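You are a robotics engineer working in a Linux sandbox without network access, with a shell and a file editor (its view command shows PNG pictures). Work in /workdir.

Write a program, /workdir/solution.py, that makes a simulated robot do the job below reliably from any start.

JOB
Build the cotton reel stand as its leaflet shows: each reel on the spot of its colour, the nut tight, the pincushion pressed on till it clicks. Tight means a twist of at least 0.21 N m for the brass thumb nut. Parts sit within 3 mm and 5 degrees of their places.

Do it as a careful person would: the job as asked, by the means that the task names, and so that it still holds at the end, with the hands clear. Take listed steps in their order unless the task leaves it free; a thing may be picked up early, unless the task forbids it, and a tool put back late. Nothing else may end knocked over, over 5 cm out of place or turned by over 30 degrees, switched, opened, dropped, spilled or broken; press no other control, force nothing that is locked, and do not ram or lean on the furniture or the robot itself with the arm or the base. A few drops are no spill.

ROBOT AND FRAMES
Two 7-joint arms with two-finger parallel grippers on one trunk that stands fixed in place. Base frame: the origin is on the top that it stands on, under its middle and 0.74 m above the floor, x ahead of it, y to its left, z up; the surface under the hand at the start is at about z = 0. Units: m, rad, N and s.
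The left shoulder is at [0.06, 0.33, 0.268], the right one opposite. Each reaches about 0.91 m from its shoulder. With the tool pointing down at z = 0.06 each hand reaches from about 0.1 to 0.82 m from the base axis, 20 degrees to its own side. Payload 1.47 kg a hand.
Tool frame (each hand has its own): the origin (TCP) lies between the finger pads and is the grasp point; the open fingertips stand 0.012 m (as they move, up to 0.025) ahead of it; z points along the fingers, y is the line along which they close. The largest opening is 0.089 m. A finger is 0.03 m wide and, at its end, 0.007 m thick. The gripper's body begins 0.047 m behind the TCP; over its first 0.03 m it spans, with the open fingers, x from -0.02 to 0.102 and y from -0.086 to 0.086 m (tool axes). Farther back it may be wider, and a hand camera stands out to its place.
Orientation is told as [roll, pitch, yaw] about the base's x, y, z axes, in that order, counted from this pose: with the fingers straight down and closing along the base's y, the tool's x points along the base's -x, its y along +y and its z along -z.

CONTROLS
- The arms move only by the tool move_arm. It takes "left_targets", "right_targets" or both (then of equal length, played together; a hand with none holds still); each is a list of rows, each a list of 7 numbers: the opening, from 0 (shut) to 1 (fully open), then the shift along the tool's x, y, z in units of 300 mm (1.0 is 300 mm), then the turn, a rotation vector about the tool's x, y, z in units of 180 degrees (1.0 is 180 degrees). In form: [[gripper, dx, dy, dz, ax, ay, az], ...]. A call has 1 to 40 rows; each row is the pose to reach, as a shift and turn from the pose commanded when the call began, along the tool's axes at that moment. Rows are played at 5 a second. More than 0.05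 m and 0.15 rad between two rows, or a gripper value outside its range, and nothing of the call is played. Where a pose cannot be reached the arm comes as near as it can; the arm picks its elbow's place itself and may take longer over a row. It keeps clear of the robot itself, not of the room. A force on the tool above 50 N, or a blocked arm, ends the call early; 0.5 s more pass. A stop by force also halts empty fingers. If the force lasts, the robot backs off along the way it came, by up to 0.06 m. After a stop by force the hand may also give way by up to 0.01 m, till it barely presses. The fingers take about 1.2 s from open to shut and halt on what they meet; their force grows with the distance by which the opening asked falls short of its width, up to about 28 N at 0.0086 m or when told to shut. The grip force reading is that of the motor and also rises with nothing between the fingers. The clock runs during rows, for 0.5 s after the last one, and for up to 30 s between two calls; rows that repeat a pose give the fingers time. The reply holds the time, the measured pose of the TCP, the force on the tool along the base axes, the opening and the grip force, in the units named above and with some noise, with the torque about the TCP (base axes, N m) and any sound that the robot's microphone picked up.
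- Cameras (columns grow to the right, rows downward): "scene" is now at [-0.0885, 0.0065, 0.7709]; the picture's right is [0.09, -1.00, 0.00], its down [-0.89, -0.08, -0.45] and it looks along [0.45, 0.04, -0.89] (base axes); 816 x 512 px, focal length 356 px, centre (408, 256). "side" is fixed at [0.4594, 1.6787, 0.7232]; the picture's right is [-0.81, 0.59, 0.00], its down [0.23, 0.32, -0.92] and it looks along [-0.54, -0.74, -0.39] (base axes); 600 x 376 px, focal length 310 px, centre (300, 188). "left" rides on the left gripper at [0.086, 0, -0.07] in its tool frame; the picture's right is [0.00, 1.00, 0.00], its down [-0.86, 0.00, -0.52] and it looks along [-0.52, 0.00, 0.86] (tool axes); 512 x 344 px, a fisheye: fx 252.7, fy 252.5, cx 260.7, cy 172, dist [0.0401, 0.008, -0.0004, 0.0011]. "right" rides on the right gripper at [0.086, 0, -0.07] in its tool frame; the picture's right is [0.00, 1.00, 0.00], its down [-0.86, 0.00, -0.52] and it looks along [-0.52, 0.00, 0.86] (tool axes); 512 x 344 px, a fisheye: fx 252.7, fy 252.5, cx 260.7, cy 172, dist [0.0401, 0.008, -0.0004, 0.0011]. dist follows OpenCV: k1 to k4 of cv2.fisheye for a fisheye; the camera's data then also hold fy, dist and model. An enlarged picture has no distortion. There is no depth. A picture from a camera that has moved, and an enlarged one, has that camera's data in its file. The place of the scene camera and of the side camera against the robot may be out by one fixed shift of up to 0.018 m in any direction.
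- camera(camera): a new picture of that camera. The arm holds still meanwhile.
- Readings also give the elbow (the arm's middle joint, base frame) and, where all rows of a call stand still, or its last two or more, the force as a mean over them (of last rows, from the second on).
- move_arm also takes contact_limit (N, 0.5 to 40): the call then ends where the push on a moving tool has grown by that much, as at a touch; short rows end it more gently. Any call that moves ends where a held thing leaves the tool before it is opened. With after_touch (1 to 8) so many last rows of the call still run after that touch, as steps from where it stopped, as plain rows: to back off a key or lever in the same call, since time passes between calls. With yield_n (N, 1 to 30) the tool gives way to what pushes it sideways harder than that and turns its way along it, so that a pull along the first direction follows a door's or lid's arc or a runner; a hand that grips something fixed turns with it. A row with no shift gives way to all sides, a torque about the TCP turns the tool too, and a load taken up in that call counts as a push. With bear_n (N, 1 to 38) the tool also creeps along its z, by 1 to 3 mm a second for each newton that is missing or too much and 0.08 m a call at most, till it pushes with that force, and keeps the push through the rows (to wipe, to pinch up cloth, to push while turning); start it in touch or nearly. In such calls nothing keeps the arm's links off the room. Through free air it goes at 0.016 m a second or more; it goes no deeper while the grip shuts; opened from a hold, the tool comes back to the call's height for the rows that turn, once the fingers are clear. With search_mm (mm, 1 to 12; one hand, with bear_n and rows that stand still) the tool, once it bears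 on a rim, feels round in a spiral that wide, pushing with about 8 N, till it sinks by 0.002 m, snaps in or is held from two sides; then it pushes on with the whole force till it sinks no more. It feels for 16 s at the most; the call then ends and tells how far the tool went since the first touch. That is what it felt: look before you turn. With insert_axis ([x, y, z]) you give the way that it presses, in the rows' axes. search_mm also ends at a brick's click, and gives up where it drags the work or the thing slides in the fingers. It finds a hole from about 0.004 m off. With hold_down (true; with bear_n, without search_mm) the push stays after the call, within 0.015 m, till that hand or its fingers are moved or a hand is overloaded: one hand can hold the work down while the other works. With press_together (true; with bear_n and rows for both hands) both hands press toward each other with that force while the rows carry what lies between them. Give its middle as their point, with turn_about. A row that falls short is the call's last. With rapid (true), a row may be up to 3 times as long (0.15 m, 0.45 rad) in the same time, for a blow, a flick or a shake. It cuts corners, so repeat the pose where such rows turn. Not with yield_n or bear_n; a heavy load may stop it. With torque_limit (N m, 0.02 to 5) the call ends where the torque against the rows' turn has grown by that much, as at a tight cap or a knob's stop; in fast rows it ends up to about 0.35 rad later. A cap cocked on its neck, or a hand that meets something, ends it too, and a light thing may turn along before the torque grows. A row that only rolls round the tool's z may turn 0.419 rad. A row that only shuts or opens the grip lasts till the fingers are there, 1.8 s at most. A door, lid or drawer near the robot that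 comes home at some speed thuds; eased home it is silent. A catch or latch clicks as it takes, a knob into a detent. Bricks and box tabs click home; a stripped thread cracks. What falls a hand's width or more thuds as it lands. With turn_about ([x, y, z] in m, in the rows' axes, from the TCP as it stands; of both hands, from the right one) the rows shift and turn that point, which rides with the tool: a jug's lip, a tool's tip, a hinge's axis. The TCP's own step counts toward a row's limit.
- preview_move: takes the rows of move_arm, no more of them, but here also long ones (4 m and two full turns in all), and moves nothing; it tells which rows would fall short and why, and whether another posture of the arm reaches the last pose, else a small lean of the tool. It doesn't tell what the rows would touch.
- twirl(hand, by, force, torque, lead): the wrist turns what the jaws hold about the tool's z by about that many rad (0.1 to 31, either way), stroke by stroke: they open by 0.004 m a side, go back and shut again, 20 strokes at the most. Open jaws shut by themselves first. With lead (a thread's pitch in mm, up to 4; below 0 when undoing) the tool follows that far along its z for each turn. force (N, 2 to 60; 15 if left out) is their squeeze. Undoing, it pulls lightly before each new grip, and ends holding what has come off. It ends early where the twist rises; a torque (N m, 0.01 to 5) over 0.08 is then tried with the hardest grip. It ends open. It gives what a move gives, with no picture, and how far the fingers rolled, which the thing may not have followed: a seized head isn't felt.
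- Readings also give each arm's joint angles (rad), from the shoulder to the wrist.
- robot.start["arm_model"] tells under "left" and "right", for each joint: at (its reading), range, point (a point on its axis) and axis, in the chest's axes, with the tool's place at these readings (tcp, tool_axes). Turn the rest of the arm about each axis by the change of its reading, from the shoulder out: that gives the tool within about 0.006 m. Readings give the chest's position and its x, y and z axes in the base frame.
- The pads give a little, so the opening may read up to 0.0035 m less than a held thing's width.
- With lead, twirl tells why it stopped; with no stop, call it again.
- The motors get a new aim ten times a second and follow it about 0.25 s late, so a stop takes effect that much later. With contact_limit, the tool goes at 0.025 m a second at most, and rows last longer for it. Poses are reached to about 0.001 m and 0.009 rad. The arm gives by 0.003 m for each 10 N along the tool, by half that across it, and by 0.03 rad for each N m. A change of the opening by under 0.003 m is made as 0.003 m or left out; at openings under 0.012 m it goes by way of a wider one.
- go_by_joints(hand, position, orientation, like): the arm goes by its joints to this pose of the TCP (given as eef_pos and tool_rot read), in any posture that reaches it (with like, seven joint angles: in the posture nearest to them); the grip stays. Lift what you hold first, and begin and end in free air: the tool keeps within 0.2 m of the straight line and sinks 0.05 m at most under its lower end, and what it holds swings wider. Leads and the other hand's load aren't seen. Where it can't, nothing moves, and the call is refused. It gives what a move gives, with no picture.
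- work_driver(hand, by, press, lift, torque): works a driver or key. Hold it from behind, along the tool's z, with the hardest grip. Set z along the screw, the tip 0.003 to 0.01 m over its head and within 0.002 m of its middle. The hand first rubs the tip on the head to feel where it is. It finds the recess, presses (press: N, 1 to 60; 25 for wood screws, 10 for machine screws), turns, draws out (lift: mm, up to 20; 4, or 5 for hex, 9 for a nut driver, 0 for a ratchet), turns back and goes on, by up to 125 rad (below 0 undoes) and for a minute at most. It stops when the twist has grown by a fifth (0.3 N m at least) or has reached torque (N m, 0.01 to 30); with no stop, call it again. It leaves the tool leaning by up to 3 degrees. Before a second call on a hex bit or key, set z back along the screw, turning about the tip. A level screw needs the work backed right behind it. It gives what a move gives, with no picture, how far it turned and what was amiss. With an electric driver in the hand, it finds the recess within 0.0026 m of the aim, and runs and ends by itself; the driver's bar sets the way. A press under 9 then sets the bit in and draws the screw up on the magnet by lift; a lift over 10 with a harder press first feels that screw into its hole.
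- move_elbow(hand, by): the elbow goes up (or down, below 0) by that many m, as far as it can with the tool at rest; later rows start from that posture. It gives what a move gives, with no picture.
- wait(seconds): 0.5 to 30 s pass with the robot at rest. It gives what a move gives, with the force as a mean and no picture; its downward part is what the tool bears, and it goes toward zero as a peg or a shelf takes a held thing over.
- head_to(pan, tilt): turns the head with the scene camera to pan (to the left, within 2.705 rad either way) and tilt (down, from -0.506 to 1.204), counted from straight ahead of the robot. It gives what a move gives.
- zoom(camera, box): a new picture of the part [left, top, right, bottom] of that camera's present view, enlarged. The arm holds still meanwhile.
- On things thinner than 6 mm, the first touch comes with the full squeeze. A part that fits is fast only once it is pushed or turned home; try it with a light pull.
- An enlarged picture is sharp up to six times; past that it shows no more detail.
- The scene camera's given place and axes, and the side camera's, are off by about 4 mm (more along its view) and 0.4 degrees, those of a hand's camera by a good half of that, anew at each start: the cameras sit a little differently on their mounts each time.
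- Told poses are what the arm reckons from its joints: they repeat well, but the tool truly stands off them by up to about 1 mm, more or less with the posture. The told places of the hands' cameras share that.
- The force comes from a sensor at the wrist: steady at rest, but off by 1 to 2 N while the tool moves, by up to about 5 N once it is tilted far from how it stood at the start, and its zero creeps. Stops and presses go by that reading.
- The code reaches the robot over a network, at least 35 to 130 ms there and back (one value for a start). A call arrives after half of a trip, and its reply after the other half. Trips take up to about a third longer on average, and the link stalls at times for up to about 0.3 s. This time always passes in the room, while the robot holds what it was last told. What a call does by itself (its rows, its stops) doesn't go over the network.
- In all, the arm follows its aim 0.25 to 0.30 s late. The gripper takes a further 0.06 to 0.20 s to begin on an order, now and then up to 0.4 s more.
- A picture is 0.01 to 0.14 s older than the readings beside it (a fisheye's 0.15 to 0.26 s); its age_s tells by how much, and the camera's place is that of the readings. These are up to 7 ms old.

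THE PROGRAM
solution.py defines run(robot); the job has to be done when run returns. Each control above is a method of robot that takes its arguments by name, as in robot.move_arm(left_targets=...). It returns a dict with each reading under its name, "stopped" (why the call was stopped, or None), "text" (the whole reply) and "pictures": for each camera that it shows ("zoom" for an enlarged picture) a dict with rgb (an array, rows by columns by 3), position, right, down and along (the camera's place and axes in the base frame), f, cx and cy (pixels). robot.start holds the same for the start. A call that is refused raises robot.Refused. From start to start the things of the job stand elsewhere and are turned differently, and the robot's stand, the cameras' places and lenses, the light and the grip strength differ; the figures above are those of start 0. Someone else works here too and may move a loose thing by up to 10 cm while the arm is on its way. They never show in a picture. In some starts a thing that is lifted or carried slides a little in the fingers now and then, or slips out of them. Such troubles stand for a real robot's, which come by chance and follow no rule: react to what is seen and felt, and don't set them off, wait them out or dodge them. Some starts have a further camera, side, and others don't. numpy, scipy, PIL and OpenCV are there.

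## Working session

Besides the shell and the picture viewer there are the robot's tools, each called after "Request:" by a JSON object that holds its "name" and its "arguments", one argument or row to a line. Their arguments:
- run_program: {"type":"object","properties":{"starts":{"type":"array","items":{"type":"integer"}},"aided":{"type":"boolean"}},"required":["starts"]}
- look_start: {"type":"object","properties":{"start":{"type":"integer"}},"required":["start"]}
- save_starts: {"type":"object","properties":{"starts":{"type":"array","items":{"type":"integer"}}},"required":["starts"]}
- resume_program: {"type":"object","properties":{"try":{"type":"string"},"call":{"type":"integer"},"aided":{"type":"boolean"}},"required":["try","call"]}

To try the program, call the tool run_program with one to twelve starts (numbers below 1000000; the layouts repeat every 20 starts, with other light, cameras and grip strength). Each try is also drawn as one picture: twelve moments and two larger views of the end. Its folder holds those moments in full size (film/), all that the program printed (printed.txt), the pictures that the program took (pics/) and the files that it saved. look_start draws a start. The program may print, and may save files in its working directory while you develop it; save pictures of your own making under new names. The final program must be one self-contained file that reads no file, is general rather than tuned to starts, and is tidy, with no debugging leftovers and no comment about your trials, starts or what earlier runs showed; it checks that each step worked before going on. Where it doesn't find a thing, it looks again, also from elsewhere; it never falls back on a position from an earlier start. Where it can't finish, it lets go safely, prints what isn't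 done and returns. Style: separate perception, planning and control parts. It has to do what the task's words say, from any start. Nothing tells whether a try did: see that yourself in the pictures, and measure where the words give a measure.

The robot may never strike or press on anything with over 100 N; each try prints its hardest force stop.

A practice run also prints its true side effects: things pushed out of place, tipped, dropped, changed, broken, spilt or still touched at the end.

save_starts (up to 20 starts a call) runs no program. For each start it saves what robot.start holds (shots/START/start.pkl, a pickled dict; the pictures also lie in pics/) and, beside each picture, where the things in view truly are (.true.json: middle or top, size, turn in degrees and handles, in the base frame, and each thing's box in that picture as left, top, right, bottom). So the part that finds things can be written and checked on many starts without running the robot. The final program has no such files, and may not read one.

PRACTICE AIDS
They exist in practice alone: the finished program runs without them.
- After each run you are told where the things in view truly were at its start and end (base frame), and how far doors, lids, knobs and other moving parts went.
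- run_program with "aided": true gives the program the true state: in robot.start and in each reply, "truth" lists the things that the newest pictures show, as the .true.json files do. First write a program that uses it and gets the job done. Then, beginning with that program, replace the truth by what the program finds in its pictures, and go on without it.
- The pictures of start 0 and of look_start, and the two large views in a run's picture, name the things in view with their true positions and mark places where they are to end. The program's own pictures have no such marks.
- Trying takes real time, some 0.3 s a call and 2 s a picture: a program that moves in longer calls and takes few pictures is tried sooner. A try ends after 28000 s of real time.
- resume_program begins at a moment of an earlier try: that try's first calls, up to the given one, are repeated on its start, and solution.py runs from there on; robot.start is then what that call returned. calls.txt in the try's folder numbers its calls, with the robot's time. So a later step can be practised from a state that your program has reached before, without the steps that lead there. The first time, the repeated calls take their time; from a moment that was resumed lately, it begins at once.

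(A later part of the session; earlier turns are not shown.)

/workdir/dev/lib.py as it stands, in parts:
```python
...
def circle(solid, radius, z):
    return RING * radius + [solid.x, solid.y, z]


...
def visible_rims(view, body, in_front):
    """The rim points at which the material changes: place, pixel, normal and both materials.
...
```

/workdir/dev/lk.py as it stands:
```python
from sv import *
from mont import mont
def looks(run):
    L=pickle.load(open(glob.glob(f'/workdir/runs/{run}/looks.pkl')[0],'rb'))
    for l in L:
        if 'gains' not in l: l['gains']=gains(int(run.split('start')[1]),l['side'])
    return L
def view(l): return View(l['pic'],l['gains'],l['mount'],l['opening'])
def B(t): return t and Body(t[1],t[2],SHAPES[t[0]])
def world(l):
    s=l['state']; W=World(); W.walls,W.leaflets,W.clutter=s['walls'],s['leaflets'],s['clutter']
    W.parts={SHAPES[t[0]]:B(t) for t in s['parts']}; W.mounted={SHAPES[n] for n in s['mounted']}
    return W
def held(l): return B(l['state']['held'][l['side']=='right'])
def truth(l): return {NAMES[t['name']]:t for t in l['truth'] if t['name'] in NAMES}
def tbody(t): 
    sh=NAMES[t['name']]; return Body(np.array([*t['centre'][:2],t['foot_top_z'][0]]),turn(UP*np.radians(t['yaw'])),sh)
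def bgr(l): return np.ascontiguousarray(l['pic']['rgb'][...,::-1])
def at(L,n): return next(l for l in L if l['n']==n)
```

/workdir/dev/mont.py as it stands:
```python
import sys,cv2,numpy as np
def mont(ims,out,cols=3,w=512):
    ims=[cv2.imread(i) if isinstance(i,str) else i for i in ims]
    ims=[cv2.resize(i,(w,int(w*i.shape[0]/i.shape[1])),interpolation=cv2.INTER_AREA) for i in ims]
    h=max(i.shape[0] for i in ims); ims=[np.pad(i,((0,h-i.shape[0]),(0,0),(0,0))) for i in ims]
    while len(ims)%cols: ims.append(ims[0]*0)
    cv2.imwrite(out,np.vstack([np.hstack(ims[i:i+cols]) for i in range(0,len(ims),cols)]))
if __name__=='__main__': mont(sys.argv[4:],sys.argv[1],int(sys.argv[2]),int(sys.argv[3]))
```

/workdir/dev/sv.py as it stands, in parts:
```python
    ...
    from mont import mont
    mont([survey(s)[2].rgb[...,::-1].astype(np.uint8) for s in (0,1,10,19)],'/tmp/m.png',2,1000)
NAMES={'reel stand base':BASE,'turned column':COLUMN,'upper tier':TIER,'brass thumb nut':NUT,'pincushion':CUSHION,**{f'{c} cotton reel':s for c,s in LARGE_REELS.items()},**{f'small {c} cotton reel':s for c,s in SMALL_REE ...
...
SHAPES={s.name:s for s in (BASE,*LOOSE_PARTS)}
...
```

Request:
{"name": "run_program", "arguments": {
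  "starts": [2,4,7,13],
  "aided": true
}}

```text
start 2: the program ran to its end; ended at 1943 s after 1136 calls; force stops 0; side effects: none; picture: runs/021_start2/film.png
truly, at the start (base frame, m): reel stand base middle [0.353, 0.038, 0.09], turned -91.0 degrees; red cotton reel middle [0.316, 0.269, 0.023], turned 69.0 degrees; orange cotton reel middle [0.543, 0.222, 0.023], turned -153.0 degrees; yellow cotton reel middle [0.153, 0.226, 0.023], turned -102.0 degrees; green cotton reel middle [0.116, 0.099, 0.023], turned 66.0 degrees; blue cotton reel middle [0.151, -0.067, 0.023], turned -100.0 degrees; purple cotton reel middle [0.231, 0.355, 0.023], turned -30.0 degrees; small white cotton reel middle [0.422, -0.284, 0.016], turned -51.0 degrees; small black cotton reel middle [0.225, 0.006, 0.016], turned 49.0 degrees; small pink cotton reel middle [0.089, -0.188, 0.016], turned 158.0 degrees; turned column middle [0.392, 0.239, 0.04], turned -165.0 degrees; upper tier middle [0.277, -0.148, 0.022], turned -53.0 degrees; brass thumb nut middle [0.468, -0.364, 0.007], turned -134.0 degrees; pincushion middle [0.42, -0.193, 0.019], turned -111.0 degrees; reel stand leaflet middle [0.58, -0.032, 0.133], turned -92.0 degrees; red peg middle [0.408, 0.53, 0.065], turned 90.0 degrees
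truly, at the end (base frame, m): reel stand base middle [0.353, 0.038, 0.09], turned -91.0 degrees; red cotton reel middle [0.352, -0.026, 0.049], turned -98.0 degrees; orange cotton reel middle [0.409, 0.005, 0.049], turned -131.0 degrees; yellow cotton reel middle [0.085, 0.248, 0.023], turned -145.0 degrees; green cotton reel middle [0.399, 0.335, 0.015], turned -19.0 degrees; blue cotton reel middle [0.299, 0.07, 0.049], turned 115.0 degrees; purple cotton reel middle [0.343, 0.384, 0.015], turned -145.0 degrees; small white cotton reel middle [0.373, 0.005, 0.13], turned -86.0 degrees; small black cotton reel middle [0.283, -0.046, 0.012], turned 119.0 degrees; small pink cotton reel middle [0.317, 0.037, 0.13], turned -176.0 degrees; turned column middle [0.353, 0.038, 0.066], turned -146.0 degrees; upper tier middle [0.353, 0.037, 0.128], turned -89.0 degrees; brass thumb nut middle [0.353, 0.038, 0.157], turned 140.0 degrees; pincushion middle [0.353, 0.038, 0.188], turned -105.0 degrees; red peg middle [0.351, 0.53, 0.065], turned 90.0 degrees; red peg middle [0.351, 0.59, 0.065], turned 90.0 degrees
Trying again: dropped on purpose.
Trying again: dropped on purpose.
Trying again: dropped on purpose.
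Trying again: the yellow reel can't be moved.
Trying again: the yellow reel can't be moved.
Trying again: the yellow reel can't be moved.
Trying again: dropped on purpose.
Trying again: the green reel is not between the fingers.
Trying again: the green reel is not between the fingers.
Trying again: the green reel is not between the fingers.
Trying again: dropped on purpose.
Trying again: the right arm was stopped: stopped in row 5 (right hand): the held thing left the tool; the commanded pose is now the measured one.
Trying again: the blue reel is not between the fingers.
Trying again: dropped on purpose.
Trying again: the purple reel can't be moved.
Trying again: the purple reel can't be moved.
Trying again: the purple reel can't be moved.
Trying again: the upper tier is not where it was.
Trying again: dropped on purpose.
Trying again: dropped on purpose.
Trying again: dropped on purpose.
Trying again: the small black reel can't be moved.
Trying again: things round the small black reel have moved.
Trying again: the small black reel can't be moved.
Trying again: dropped on purpose.
Trying again: dropped on purpose.
Trying again: dropped on purpose.
The stand is built.

start 4: the program ran to its end; ended at 365 s after 162 calls; force stops 0; side effects: none; picture: runs/021_start4/film.png
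truly, at the start (base frame, m): reel stand base middle [0.418, -0.125, 0.09], turned 1.0 degrees; red cotton reel middle [0.389, 0.181, 0.023], turned -31.0 degrees; orange cotton reel middle [0.186, 0.035, 0.023], turned 110.0 degrees; yellow cotton reel middle [0.479, 0.04, 0.023], turned 45.0 degrees; green cotton reel middle [0.131, 0.197, 0.023], turned -54.0 degrees; blue cotton reel middle [0.328, 0.015, 0.023], turned -23.0 degrees; purple cotton reel middle [0.262, -0.084, 0.023], turned 34.0 degrees; small white cotton reel middle [0.203, -0.451, 0.016], turned -127.0 degrees; small black cotton reel middle [0.291, -0.301, 0.016], turned -56.0 degrees; small pink cotton reel middle [0.356, -0.308, 0.016], turned -124.0 degrees; turned column middle [0.212, 0.168, 0.04], turned -25.0 degrees; upper tier middle [0.145, -0.087, 0.022], turned -124.0 degrees; brass thumb nut middle [0.228, -0.541, 0.007], turned 167.0 degrees; pincushion middle [0.466, -0.285, 0.019], turned 17.0 degrees; reel stand leaflet middle [0.633, -0.038, 0.133], turned -89.0 degrees; red peg middle [0.458, 0.38, 0.065], turned 90.0 degrees
truly, at the end (base frame, m): reel stand base middle [0.418, -0.125, 0.09], turned 1.0 degrees; red cotton reel middle [0.389, 0.181, 0.023], turned -31.0 degrees; orange cotton reel middle [0.186, 0.035, 0.023], turned 110.0 degrees; yellow cotton reel middle [0.479, 0.04, 0.023], turned 45.0 degrees; green cotton reel middle [0.131, 0.197, 0.023], turned -54.0 degrees; blue cotton reel middle [0.328, 0.015, 0.023], turned -23.0 degrees; purple cotton reel middle [0.262, -0.084, 0.023], turned 34.0 degrees; small white cotton reel middle [0.203, -0.451, 0.016], turned -127.0 degrees; small black cotton reel middle [0.291, -0.301, 0.016], turned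 -56.0 degrees; small pink cotton reel middle [0.356, -0.308, 0.016], turned -124.0 degrees; turned column middle [0.145, 0.141, 0.012], turned -68.0 degrees; upper tier middle [0.145, -0.087, 0.022], turned -124.0 degrees; brass thumb nut middle [0.228, -0.541, 0.007], turned 167.0 degrees; pincushion middle [0.466, -0.285, 0.019], turned 17.0 degrees; red peg middle [0.401, 0.44, 0.065], turned 90.0 degrees
Trying again: dropped on purpose.
Trying again: the column is not where it was.
Trying again: the column is not where it was.
Trying again: the column is not where it was.
Stopped because 4 attempts at one step failed. Not done: the column is not in its place; the red reel is not in its place; the orange reel is not in its place; the yellow reel is not in its place; the green reel is not in its place; the blue reel is not in its place; the purple reel is not in its place; the upper tier is not in its place; the small white reel is not in its place; the small black reel is not in its place; the small pink reel is not in its place; the thumb nut is not in its place; the pincushion is not in its place; the nut is not tight; the pincushion is not pressed on.

start 7: the program ran to its end; ended at 1298 s after 814 calls; force stops 0; side effects: none; picture: runs/021_start7/film.png
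truly, at the start (base frame, m): reel stand base middle [0.356, 0.057, 0.09], turned -103.0 degrees; red cotton reel middle [0.097, 0.064, 0.023], turned 115.0 degrees; orange cotton reel middle [0.415, 0.239, 0.023], turned -166.0 degrees; yellow cotton reel middle [0.298, 0.243, 0.023], turned -108.0 degrees; green cotton reel middle [0.268, -0.087, 0.023], turned 82.0 degrees; blue cotton reel middle [0.213, 0.124, 0.023], turned -171.0 degrees; purple cotton reel middle [0.494, 0.29, 0.023], turned -47.0 degrees; small white cotton reel middle [0.13, -0.178, 0.016], turned 76.0 degrees; small black cotton reel middle [0.276, -0.194, 0.016], turned -176.0 degrees; small pink cotton reel middle [0.291, -0.311, 0.016], turned -61.0 degrees; turned column middle [0.368, 0.323, 0.04], turned 41.0 degrees; upper tier middle [0.381, -0.178, 0.022], turned 168.0 degrees; brass thumb nut middle [0.353, -0.281, 0.007], turned -72.0 degrees; pincushion middle [0.436, -0.292, 0.019], turned -89.0 degrees; reel stand leaflet middle [0.578, 0.026, 0.133], turned -91.0 degrees; red peg middle [0.351, 0.53, 0.065], turned 90.0 degrees
truly, at the end (base frame, m): reel stand base middle [0.356, 0.057, 0.09], turned -103.0 degrees; red cotton reel middle [0.342, -0.007, 0.049], turned -178.0 degrees; orange cotton reel middle [0.439, 0.153, 0.015], turned -106.0 degrees; yellow cotton reel middle [0.4, 0.266, 0.015], turned 170.0 degrees; green cotton reel middle [0.37, 0.12, 0.049], turned 55.0 degrees; blue cotton reel middle [0.309, 0.1, 0.049], turned -116.0 degrees; purple cotton reel middle [0.294, 0.037, 0.049], turned -106.0 degrees; small white cotton reel middle [0.032, -0.088, 0.012], turned 89.0 degrees; small black cotton reel middle [0.379, 0.085, 0.13], turned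 23.0 degrees; small pink cotton reel middle [0.145, -0.327, 0.012], turned -80.0 degrees; turned column middle [0.356, 0.057, 0.066], turned 40.0 degrees; upper tier middle [0.356, 0.056, 0.128], turned -100.0 degrees; brass thumb nut middle [0.381, 0.039, 0.033], turned 4.0 degrees; pincushion middle [0.436, -0.292, 0.019], turned -89.0 degrees; red peg middle [0.351, 0.53, 0.065], turned 90.0 degrees; red peg middle [0.351, 0.59, 0.065], turned 90.0 degrees
Trying again: dropped on purpose.
Trying again: dropped on purpose.
Trying again: things round the orange reel have moved.
Trying again: the orange reel can't be moved.
Trying again: things round the orange reel have moved.
Trying again: dropped on purpose.
Trying again: the yellow reel is not between the fingers.
Trying again: the yellow reel is not between the fingers.
Trying again: the yellow reel is not between the fingers.
Trying again: dropped on purpose.
Trying again: dropped on purpose.
Trying again: dropped on purpose.
Trying again: the small white reel is not between the fingers.
Trying again: things round the small white reel have moved.
Trying again: dropped on purpose.
Trying again: the small white reel can't be moved.
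Trying again: dropped on purpose.
Trying again: dropped on purpose.
Trying again: the small pink reel can't be moved.
Trying again: the small pink reel can't be moved.
Trying again: the small pink reel can't be moved.
Trying again: dropped on purpose.
Stopped because the thumb nut can't be found. Not done: the thumb nut is not in its place; the pincushion is not in its place; the nut is not tight; the pincushion is not pressed on.

start 13: the program ran to its end; ended at 1619 s after 931 calls; force stops 0; side effects: none; picture: runs/021_start13/film.png
truly, at the start (base frame, m): reel stand base middle [0.379, -0.034, 0.09], turned -97.0 degrees; red cotton reel middle [0.357, 0.348, 0.023], turned 9.0 degrees; orange cotton reel middle [0.312, 0.218, 0.023], turned -16.0 degrees; yellow cotton reel middle [0.494, 0.282, 0.023], turned -85.0 degrees; green cotton reel middle [0.314, 0.149, 0.023], turned -22.0 degrees; blue cotton reel middle [0.402, 0.288, 0.023], turned -54.0 degrees; purple cotton reel middle [0.206, -0.053, 0.023], turned 127.0 degrees; small white cotton reel middle [0.448, -0.196, 0.016], turned -145.0 degrees; small black cotton reel middle [0.177, 0.064, 0.016], turned 99.0 degrees; small pink cotton reel middle [0.456, 0.096, 0.016], turned -70.0 degrees; turned column middle [0.264, 0.352, 0.04], turned 167.0 degrees; upper tier middle [0.332, -0.216, 0.022], turned -79.0 degrees; brass thumb nut middle [0.214, -0.125, 0.007], turned 141.0 degrees; pincushion middle [0.537, -0.27, 0.019], turned -58.0 degrees; reel stand leaflet middle [0.604, 0.002, 0.133], turned -90.0 degrees; red peg middle [0.401, 0.58, 0.065], turned 90.0 degrees
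truly, at the end (base frame, m): reel stand base middle [0.379, -0.034, 0.09], turned -96.0 degrees; red cotton reel middle [0.372, -0.097, 0.049], turned -8.0 degrees; orange cotton reel middle [0.347, 0.155, 0.015], turned -1.0 degrees; yellow cotton reel middle [0.436, -0.008, 0.049], turned 96.0 degrees; green cotton reel middle [0.315, 0.149, 0.023], turned -22.0 degrees; blue cotton reel middle [0.412, 0.121, 0.015], turned 5.0 degrees; purple cotton reel middle [0.321, -0.061, 0.049], turned -158.0 degrees; small white cotton reel middle [0.394, -0.069, 0.13], turned -129.0 degrees; small black cotton reel middle [0.402, -0.004, 0.13], turned 54.0 degrees; small pink cotton reel middle [0.492, 0.041, 0.016], turned 154.0 degrees; turned column middle [0.378, -0.035, 0.066], turned 173.0 degrees; upper tier middle [0.379, -0.034, 0.128], turned -97.0 degrees; brass thumb nut middle [0.379, -0.034, 0.157], turned 65.0 degrees; pincushion middle [0.379, -0.034, 0.188], turned 5.0 degrees; red peg middle [0.401, 0.58, 0.065], turned 90.0 degrees
Trying again: dropped on purpose.
Trying again: dropped on purpose.
Trying again: things round the orange reel have moved.
Trying again: things round the orange reel have moved.
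Trying again: things round the orange reel have moved.
Trying again: dropped on purpose.
Trying again: dropped on purpose.
Trying again: the green reel can't be moved.
Trying again: the green reel can't be moved.
Trying again: the green reel can't be moved.
Trying again: dropped on purpose.
Trying again: dropped on purpose.
Trying again: dropped on purpose.
Trying again: dropped on purpose.
Trying again: dropped on purpose.
Trying again: the small pink reel can't be moved.
Trying again: the small pink reel can't be moved.
Trying again: the small pink reel can't be moved.
Trying again: dropped on purpose.
Trying again: the pincushion is not between the fingers.
Trying again: things round the pincushion have moved.
Trying again: dropped on purpose.
The stand is built.
```

```bash
cd /workdir; for s in 2 4; do echo START $s; grep "DROP\|seen\|MISHAP\|SKIP\|grasp\|aside\|measure\|sweep" runs/021_start$s/trace.txt | grep -v "on purpose" | awk '/DROP/{p=1} p' | sed 's/^\[ *\([0-9]*\) *[0-9.]*\]/\1/; s/ reel//; s/  */ /g; s/ rot \[.*, \(.*\)\]/ r \1/' | cut -c1-130 | uniq -f1 | head -130; done
```

```text
START 2
118 == DROP red at [0.3639 0.1612 0.203 ] dbase 0.1238
135 seen red [360.2, 180.8, 22.5] lean 0 true ([361.0, 182.0, 23.0], 0)
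147 grasp left tilt -0.0 yaw 120 [0.3602 0.1808 0. ]
148 seen red [361.5, 181.4, 22.5] lean 0 true ([361.0, 182.0, 23.0], 0)
151 measure red sup 0.9 n 254 d [0.4, 0.0, 0.0] r 0.0
153 measure red sup 0.82 n 216 d [1.1, -0.3, 0.0] r 0.0
171 grasp left tilt -0.9 yaw 90 [ 0.5418 0.2216 -0. ]
175 measure orange r sup 1.0 n 204 d [-0.0, 0.2, -0.0] r 0.0
177 measure orange r sup 1.0 n 170 d [0.1, -0.1, 0.1] r 0.0
180 == DROP orange at [0.4089 0.0054 0.1197] dbase 0.064
209 seen orange [447.0, -135.7, 16.0] lean 90 true ([447.0, -135.0, 15.0], 90)
223 grasp right tilt 0.6 yaw -22 [ 0.4678 -0.1441 0.016 ]
224 seen orange [445.3, -135.1, 16.0] lean 90 true ([447.0, -135.0, 15.0], 90)
227 measure orange r sup 0.53 n 246 d [2.9, -2.0, -2.0] r -3.5
229 measure orange r sup 0.61 n 198 d [2.7, -2.4, -1.8] r -3.8
236 * move_arm {'bear_n': 8, 'search_mm': 3, 'insert_axis': [-0.8177346027315682, -0.06620745929460786, 0.5717750360318272]} [0.41
252 grasp left tilt -0.6 yaw -105 [ 0.1525 0.2252 -0. ]
256 measure yellow r sup 0.93 n 251 d [0.2, -0.4, 0.1] r 0.0
258 measure yellow r sup 0.9 n 219 d [0.2, 0.4, 0.1] r 0.0
261 == DROP yellow at [0.2141 0.2044 0.153 ] dbase 0.2175
282 seen yellow [84.1, 246.6, 22.5] lean 0 true ([85.0, 248.0, 23.0], 180)
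288 == aside yellow
288 !! MISHAP the yellow can't be moved
300 seen yellow [84.1, 246.6, 22.5] lean 0 true ([85.0, 248.0, 23.0], 180)
306 == aside yellow
306 !! MISHAP the yellow can't be moved
318 seen yellow [84.1, 246.6, 22.5] lean 0 true ([85.0, 248.0, 23.0], 180)
324 == aside yellow
324 !! MISHAP the yellow can't be moved
324 == SKIP yellow 4 attempts at one step failed
327 grasp left tilt -0.3 yaw 15 [ 0.1163 0.0978 -0. ]
331 measure green re sup 0.95 n 258 d [0.3, 0.3, 0.1] r 0.0
333 measure green re sup 0.93 n 231 d [0.4, -0.0, 0.1] r 0.0
336 == DROP green at [0.3185 0.0888 0.178 ] dbase 0.0625
368 == sweep green
377 seen green [352.4, 350.5, 16.0] lean 90 true ([349.0, 351.0, 15.0], 90)
383 grasp left tilt 0.6 yaw 71 [0.345 0.3292 0.016 ]
384 seen green [349.6, 349.7, 16.0] lean 90 true ([349.0, 351.0, 15.0], 90)
387 measure green re sup 0.42 n 90 d [1.3, 1.1, -0.9] r -2.9
387 !! MISHAP the green is not between the fingers
398 grasp left tilt 0.6 yaw 72 [0.3425 0.3283 0.016 ]
399 seen green [349.5, 349.7, 16.0] lean 90 true ([349.0, 351.0, 15.0], 90)
402 measure green re sup 0.44 n 85 d [1.1, 0.6, -0.7] r -2.0
402 !! MISHAP the green is not between the fingers
414 grasp left tilt 0.6 yaw 72 [0.3424 0.3284 0.016 ]
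415 seen green [349.6, 349.8, 16.0] lean 90 true ([349.0, 351.0, 15.0], 90)
418 measure green re sup 0.41 n 90 d [1.7, 0.9, -1.1] r -3.5
418 !! MISHAP the green is not between the fingers
422 == SKIP green 4 attempts at one step failed
431 grasp right tilt -0.0 yaw -120 [ 0.152 -0.0682 -0. ]
435 measure blue ree sup 1.0 n 246 d [0.4, -0.3, -0.0] r 0.0
437 measure blue ree sup 0.98 n 212 d [0.3, 1.0, 0.0] r 0.0
440 == DROP blue at [ 0.1522 -0.0676 0.103 ] dbase 0.2277
461 seen blue [152.5, -70.9, 22.5] lean 0 true ([151.0, -69.0, 23.0], 0)
476 grasp right tilt -0.0 yaw -150 [ 0.1525 -0.0709 -0. ]
477 seen blue [152.4, -70.5, 22.5] lean 0 true ([151.0, -69.0, 23.0], 0)
480 measure blue ree sup 0.98 n 254 d [0.2, -0.2, 0.0] r 0.0
482 measure blue ree sup 1.0 n 221 d [0.2, 1.4, 0.0] r 0.0
483 * move_arm {} [0.1519, -0.0704, 0.1268] F [0.6, 0.3, 0.5] open 0.0 right joints allow a turn about the tool's z of: [3.142, -4
483 !! MISHAP the right arm was stopped: stopped in row 5 (right hand): the held thing left the tool; the commanded pose is now th
503 seen blue [131.7, -38.4, 16.0] lean 90 true ([132.0, -37.0, 15.0], 90)
518 grasp left tilt 0.6 yaw 121 [ 0.1432 -0.0577 0.016 ]
519 seen blue [133.0, -38.0, 16.0] lean 90 true ([132.0, -37.0, 15.0], 90)
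522 measure blue ree sup 0.4 n 89 d [1.5, -1.0, -1.0] r 5.1
522 !! MISHAP the blue is not between the fingers
541 grasp left tilt 0.6 yaw 119 [ 0.1441 -0.0576 0.016 ]
542 seen blue [133.2, -37.9, 16.0] lean 90 true ([132.0, -37.0, 15.0], 90)
545 measure blue ree sup 0.48 n 89 d [1.0, 0.3, -0.7] r -2.9
547 measure blue ree sup 0.48 n 58 d [1.4, -1.0, -0.9] r 4.1
563 * move_arm {'bear_n': 8, 'search_mm': 3, 'insert_axis': [-0.8153890611843095, 0.06943823608950414, 0.5747338603821327]} [0.296
572 grasp left tilt 0.3 yaw -165 [ 0.2297 0.3533 -0. ]
576 measure purple r sup 0.92 n 256 d [0.3, -0.4, -0.1] r 0.0
578 measure purple r sup 0.9 n 231 d [0.6, 0.1, -0.2] r 0.0
581 == DROP purple at [0.2435 0.3476 0.203 ] dbase 0.3293
597 seen purple [341.6, 381.2, 16.0] lean 90 true ([343.0, 384.0, 15.0], 90)
603 == aside purple
603 !! MISHAP the purple can't be moved
615 seen purple [341.5, 381.1, 16.0] lean 90 true ([343.0, 384.0, 15.0], 90)
621 == aside purple
621 !! MISHAP the purple can't be moved
633 seen purple [340.8, 380.5, 16.0] lean 90 true ([343.0, 384.0, 15.0], 90)
639 == aside purple
639 !! MISHAP the purple can't be moved
639 == SKIP purple 4 attempts at one step failed
645 grasp right tilt -0.0 yaw -165 [ 0.2789 -0.15 0. ]
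646 !! MISHAP the upper tier is not where it was
662 seen upper tier [278.9, -150.0, 22.0] lean 0 true ([277.0, -148.0, 22.0], 0)
674 grasp right tilt -0.0 yaw 180 [ 0.2789 -0.15 0. ]
675 seen upper tier [277.7, -149.6, 22.0] lean 0 true ([277.0, -148.0, 22.0], 0)
678 measure upper ti sup 0.95 n 187 d [0.1, -0.1, 0.0] r 0.1
680 measure upper ti sup 0.84 n 174 d [-0.1, 0.7, 0.0] r -0.0
683 == DROP upper tier at [ 0.3241 -0.0615 0.2153] dbase 0.1032
700 seen upper tier [293.1, -127.6, 22.0] lean 0 true ([292.0, -126.0, 22.0], 0)
712 grasp right tilt -0.0 yaw 180 [ 0.2931 -0.1276 0. ]
713 seen upper tier [292.0, -127.1, 22.0] lean 0 true ([292.0, -126.0, 22.0], 0)
716 measure upper ti sup 0.93 n 187 d [-0.3, 0.3, -0.0] r 0.1
718 measure upper ti sup 0.84 n 185 d [-0.1, 0.5, -0.0] r -1.2
728 * move_arm {'bear_n': 8, 'search_mm': 3, 'insert_axis': [-0.002974240073505291, 0.0019192621922349605, 0.9999937351446871]} [0
743 grasp right tilt -0.0 yaw 150 [ 0.4248 -0.2852 0. ]
747 measure small wh sup 0.83 n 251 d [-0.2, -0.3, 0.0] r 0.0
749 measure small wh sup 0.59 n 209 d [-0.1, 0.3, -0.0] r 0.0
752 == DROP small white at [ 0.4217 -0.2841 0.1655] dbase 0.3291
770 seen small white [422.7, -285.2, 16.0] lean 0 true ([420.0, -284.0, 16.0], 0)
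782 grasp right tilt -0.0 yaw 150 [ 0.4227 -0.2852 0. ]
783 seen small white [420.5, -284.4, 16.0] lean 0 true ([420.0, -284.0, 16.0], 0)
786 measure small wh sup 0.83 n 253 d [-0.1, -0.1, 0.0] r 0.0
788 measure small wh sup 0.6 n 220 d [-0.1, 0.2, -0.0] r 0.0
809 grasp left tilt -0.0 yaw 15 [0.2253 0.0047 0. ]
813 measure small bl sup 0.97 n 257 d [0.4, -0.0, 0.0] r 0.0
815 measure small bl sup 0.96 n 227 d [0.2, 0.3, 0.0] r 0.0
818 == DROP small black at [0.3001 0.0285 0.2145] dbase 0.0534
847 == sweep small black
865 seen small black [284.0, -47.5, 13.0] lean 90 true ([283.0, -46.0, 12.0], 90)
868 == aside small black
868 !! MISHAP the small black can't be moved
880 seen small black [284.1, -54.3, 13.0] lean 90 true ([283.0, -46.0, 12.0], 90)
886 == aside small black
898 grasp right tilt -1.05 yaw -172 [ 0.2682 -0.0565 0.013 ]
899 seen small black [283.4, -48.0, 13.0] lean 90 true ([283.0, -46.0, 12.0], 90)
899 !! MISHAP things round the small black have moved
905 == aside small black
905 !! MISHAP the small black can't be moved
905 == SKIP small black 4 attempts at one step failed
908 grasp right tilt 0.58 yaw -165 [ 0.0904 -0.191 0. ]
912 measure small pi sup 0.72 n 243 d [2.0, -0.5, -1.3] r 0.0
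914 measure small pi sup 0.74 n 219 d [1.9, 1.0, -1.2] r 0.0
917 == DROP small pink at [ 0.0924 -0.1893 0.1903] dbase 0.3475
936 seen small pink [116.4, -183.6, 13.0] lean 90 true ([115.0, -182.0, 12.0], 90)
948 grasp right tilt 0.6 yaw -163 [ 0.1011 -0.1884 0.013 ]
949 seen small pink [117.1, -182.3, 13.0] lean 90 true ([115.0, -182.0, 12.0], 90)
START 4
64 == DROP column at [0.247 0.1467 0.2153] dbase 0.3223
84 seen column [143.5, 140.7, 13.0] lean 90 true ([145.0, 141.0, 12.0], 90)
90 == aside column
99 grasp left tilt 0.6 yaw -157 [0.1066 0.1252 0.013 ]
100 !! MISHAP the column is not where it was
116 seen column [143.4, 140.5, 13.0] lean 90 true ([145.0, 141.0, 12.0], 90)
122 == aside column
128 grasp left tilt 0.6 yaw -157 [0.1064 0.1252 0.013 ]
129 !! MISHAP the column is not where it was
145 seen column [143.5, 140.5, 13.0] lean 90 true ([145.0, 141.0, 12.0], 90)
151 == aside column
157 grasp left tilt 0.6 yaw -157 [0.1065 0.1252 0.013 ]
158 !! MISHAP the column is not where it was
```

```bash
cd /workdir; for s in 7 13; do echo START $s; grep "DROP\|seen\|MISHAP\|SKIP\|grasp.*tilt\|aside\|sweep\|PREVIEW" runs/021_start$s/trace.txt | grep -v "on purpose" | awk '/DROP/{p=1} p' | sed 's/^\[ *\([0-9]*\) *[0-9.]*\]/\1/; s/ reel//; s/  */ /g; s/ rot \[.*, \(.*\)\]/ r \1/' | cut -c1-100 | uniq -f1 | grep -A7 "DROP orange\|DROP yellow\|DROP small white\|DROP small pink\|DROP thumb\|DROP green\|DROP pinc" ; done; grep "DROP" runs/021_start*/trace.txt | wc -l
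```

```text
START 7
189 == DROP orange at [0.4161 0.0602 0.103 ] dbase 0.0633
207 seen orange [437.0, 151.7, 16.0] lean 90 true ([439.0, 153.0, 15.0], 90)
213 == aside orange
222 grasp left tilt -0.3 yaw -105 [0.4587 0.1458 0.016 ]
223 seen orange [438.2, 153.6, 16.0] lean 90 true ([439.0, 153.0, 15.0], 90)
223 !! MISHAP things round the orange have moved
227 == aside orange
227 !! MISHAP the orange can't be moved
--
271 == DROP yellow at [0.3868 0.1365 0.103 ] dbase 0.0865
291 seen yellow [399.1, 264.8, 16.0] lean 90 true ([401.0, 266.0, 15.0], 90)
303 grasp left tilt 0.6 yaw -99 [0.3955 0.2426 0.016 ]
304 seen yellow [400.4, 267.4, 16.0] lean 90 true ([401.0, 266.0, 15.0], 90)
307 !! MISHAP the yellow is not between the fingers
313 grasp left tilt 0.6 yaw -100 [0.3967 0.2452 0.016 ]
314 seen yellow [400.5, 267.4, 16.0] lean 90 true ([401.0, 266.0, 15.0], 90)
317 !! MISHAP the yellow is not between the fingers
--
351 == DROP green at [0.3695 0.1187 0.078 ] dbase 0.0638
377 grasp left tilt -0.0 yaw 90 [ 0.2122 0.1227 -0. ]
386 == DROP blue at [0.213 0.1235 0.103 ] dbase 0.1574
404 seen blue [213.6, 123.4, 22.5] lean 0 true ([215.0, 123.0, 23.0], 0)
416 grasp left tilt -0.0 yaw 120 [ 0.2136 0.1234 -0. ]
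417 seen blue [214.9, 122.7, 22.5] lean 0 true ([215.0, 123.0, 23.0], 0)
445 grasp left tilt -0.0 yaw -75 [ 0.493 0.2877 -0. ]
454 == DROP purple at [0.4935 0.2908 0.203 ] dbase 0.2709
--
568 == DROP small white at [ 0.2834 -0.1031 0.1904] dbase 0.1745
586 seen small white [31.1, -86.4, 13.0] lean 90 true ([32.0, -88.0, 12.0], 90)
592 == aside small white
592 !! MISHAP the small white can't be moved
592 == SKIP small white 4 attempts at one step failed
598 grasp right tilt -0.0 yaw -120 [ 0.2756 -0.1942 0. ]
607 == DROP small black at [ 0.317 -0.1342 0.2152] dbase 0.1959
624 seen small black [177.2, -240.5, 13.0] lean 90 true ([179.0, -241.0, 12.0], 90)
--
665 == DROP small pink at [ 0.3165 -0.286 0.2154] dbase 0.346
681 == sweep small pink
693 seen small pink [148.5, -326.8, 13.0] lean 90 true ([145.0, -327.0, 12.0], 90)
696 == aside small pink
696 !! MISHAP the small pink can't be moved
708 == sweep small pink
714 seen small pink [145.8, -326.0, 13.0] lean 90 true ([145.0, -327.0, 12.0], 90)
717 == aside small pink
--
758 == DROP thumb nut at [ 0.3825 -0.0187 0.2155] dbase 0.0803
775 == sweep thumb nut
START 13
177 == DROP orange at [0.3872 0.1069 0.103 ] dbase 0.1408
195 == sweep orange
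201 seen orange [347.8, 155.3, 16.0] lean 90 true ([347.0, 155.0, 15.0], 90)
204 == aside orange
210 grasp left tilt -0.0 yaw 179 [0.3472 0.1328 0.016 ]
211 seen orange [346.9, 155.8, 16.0] lean 90 true ([347.0, 155.0, 15.0], 90)
211 !! MISHAP things round the orange have moved
215 == aside orange
--
249 == DROP yellow at [0.4973 0.1859 0.103 ] dbase 0.251
266 seen yellow [433.4, 115.9, 16.0] lean 90 true ([433.0, 116.0, 15.0], 90)
280 grasp left tilt 0.6 yaw -92 [0.4325 0.0934 0.016 ]
281 seen yellow [433.5, 117.4, 16.0] lean 90 true ([433.0, 116.0, 15.0], 90)
301 grasp left tilt -0.3 yaw 0 [ 0.3143 0.1495 -0. ]
310 == DROP green at [0.3121 0.1215 0.103 ] dbase 0.1697
327 seen green [314.9, 149.4, 22.5] lean 0 true ([315.0, 149.0, 23.0], 0)
333 == aside green
333 !! MISHAP the green can't be moved
345 seen green [314.9, 149.4, 22.5] lean 0 true ([315.0, 149.0, 23.0], 0)
351 == aside green
351 !! MISHAP the green can't be moved
363 seen green [314.9, 149.4, 22.5] lean 0 true ([315.0, 149.0, 23.0], 0)
--
530 == DROP small white at [ 0.427 -0.1304 0.1903] dbase 0.1074
557 seen small white [419.4, -374.5, 16.0] lean 0 true ([418.0, -373.0, 16.0], 180)
566 grasp right tilt -0.0 yaw 180 [ 0.4194 -0.3745 0. ]
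567 seen small white [418.8, -373.8, 16.0] lean 0 true ([418.0, -373.0, 16.0], 180)
596 grasp right tilt -0.0 yaw -150 [0.1779 0.0645 0. ]
605 == DROP small black at [0.1782 0.0638 0.1901] dbase 0.2236
623 seen small black [178.3, 62.6, 16.0] lean 0 true ([178.0, 63.0, 16.0], 0)
638 grasp left tilt -0.0 yaw 90 [0.1783 0.0626 0. ]
--
674 == DROP small pink at [0.4561 0.0816 0.2142] dbase 0.1391
691 seen small pink [492.3, 41.0, 16.0] lean 0 true ([492.0, 41.0, 16.0], 180)
697 == aside small pink
697 !! MISHAP the small pink can't be moved
709 seen small pink [492.3, 41.0, 16.0] lean 0 true ([492.0, 41.0, 16.0], 180)
715 == aside small pink
715 !! MISHAP the small pink can't be moved
727 seen small pink [492.3, 41.0, 16.0] lean 0 true ([492.0, 41.0, 16.0], 180)
--
751 == DROP thumb nut at [ 0.2845 -0.0971 0.2144] dbase 0.1137
782 seen thumb nut [107.1, -146.5, 7.0] lean 0 true ([106.0, -145.0, 7.0], 0)
794 grasp right tilt -0.3 yaw 90 [ 0.1071 -0.1465 0. ]
795 seen thumb nut [106.7, -145.8, 7.0] lean 0 true ([106.0, -145.0, 7.0], 0)
845 grasp right tilt -0.0 yaw 90 [ 0.5383 -0.2709 0. ]
849 !! MISHAP the pincushion is not between the fingers
855 grasp right tilt -0.0 yaw 90 [ 0.5382 -0.2703 -0. ]
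856 !! MISHAP things round the pincushion have moved
--
871 == DROP pincushion at [ 0.4449 -0.2759 0.2147] dbase 0.251
886 seen pincushion [465.5, -275.0, 19.0] lean 0 true ([464.0, -274.0, 19.0], 0)
894 grasp right tilt -0.0 yaw 45 [ 0.4655 -0.275 0. ]
895 seen pincushion [465.2, -273.9, 19.0] lean 0 true ([464.0, -274.0, 19.0], 0)
34
```

```bash
cd /workdir/dev; cat > t_v.py <<'EOF'
from lk import *
import sys
ims=[]
for a in sys.argv[1:]:
    run,n,name=a.split(':'); l=at(looks(run),int(n)); v=view(l); W=world(l)
    sh=next(s for s in SHAPES.values() if name in s.name); b=W.parts[sh]
    im=bgr(l).copy()
    for u in visible_rims(v,b,())[1]: cv2.circle(im,tuple(np.int32(u*16)),16,(0,255,0),-1,shift=4)
    cv2.putText(im,a,(2,14),0,.5,(0,255,255)); ims.append(im)
mont(ims,'/tmp/m.png',3,460)
EOF
python3 t_v.py 021_start2:227:orange 021_start2:387:green 021_start2:522:blue 021_start2:547:blue 021_start4:100:column 021_start2:646:tier
```

```text
(no output)
```

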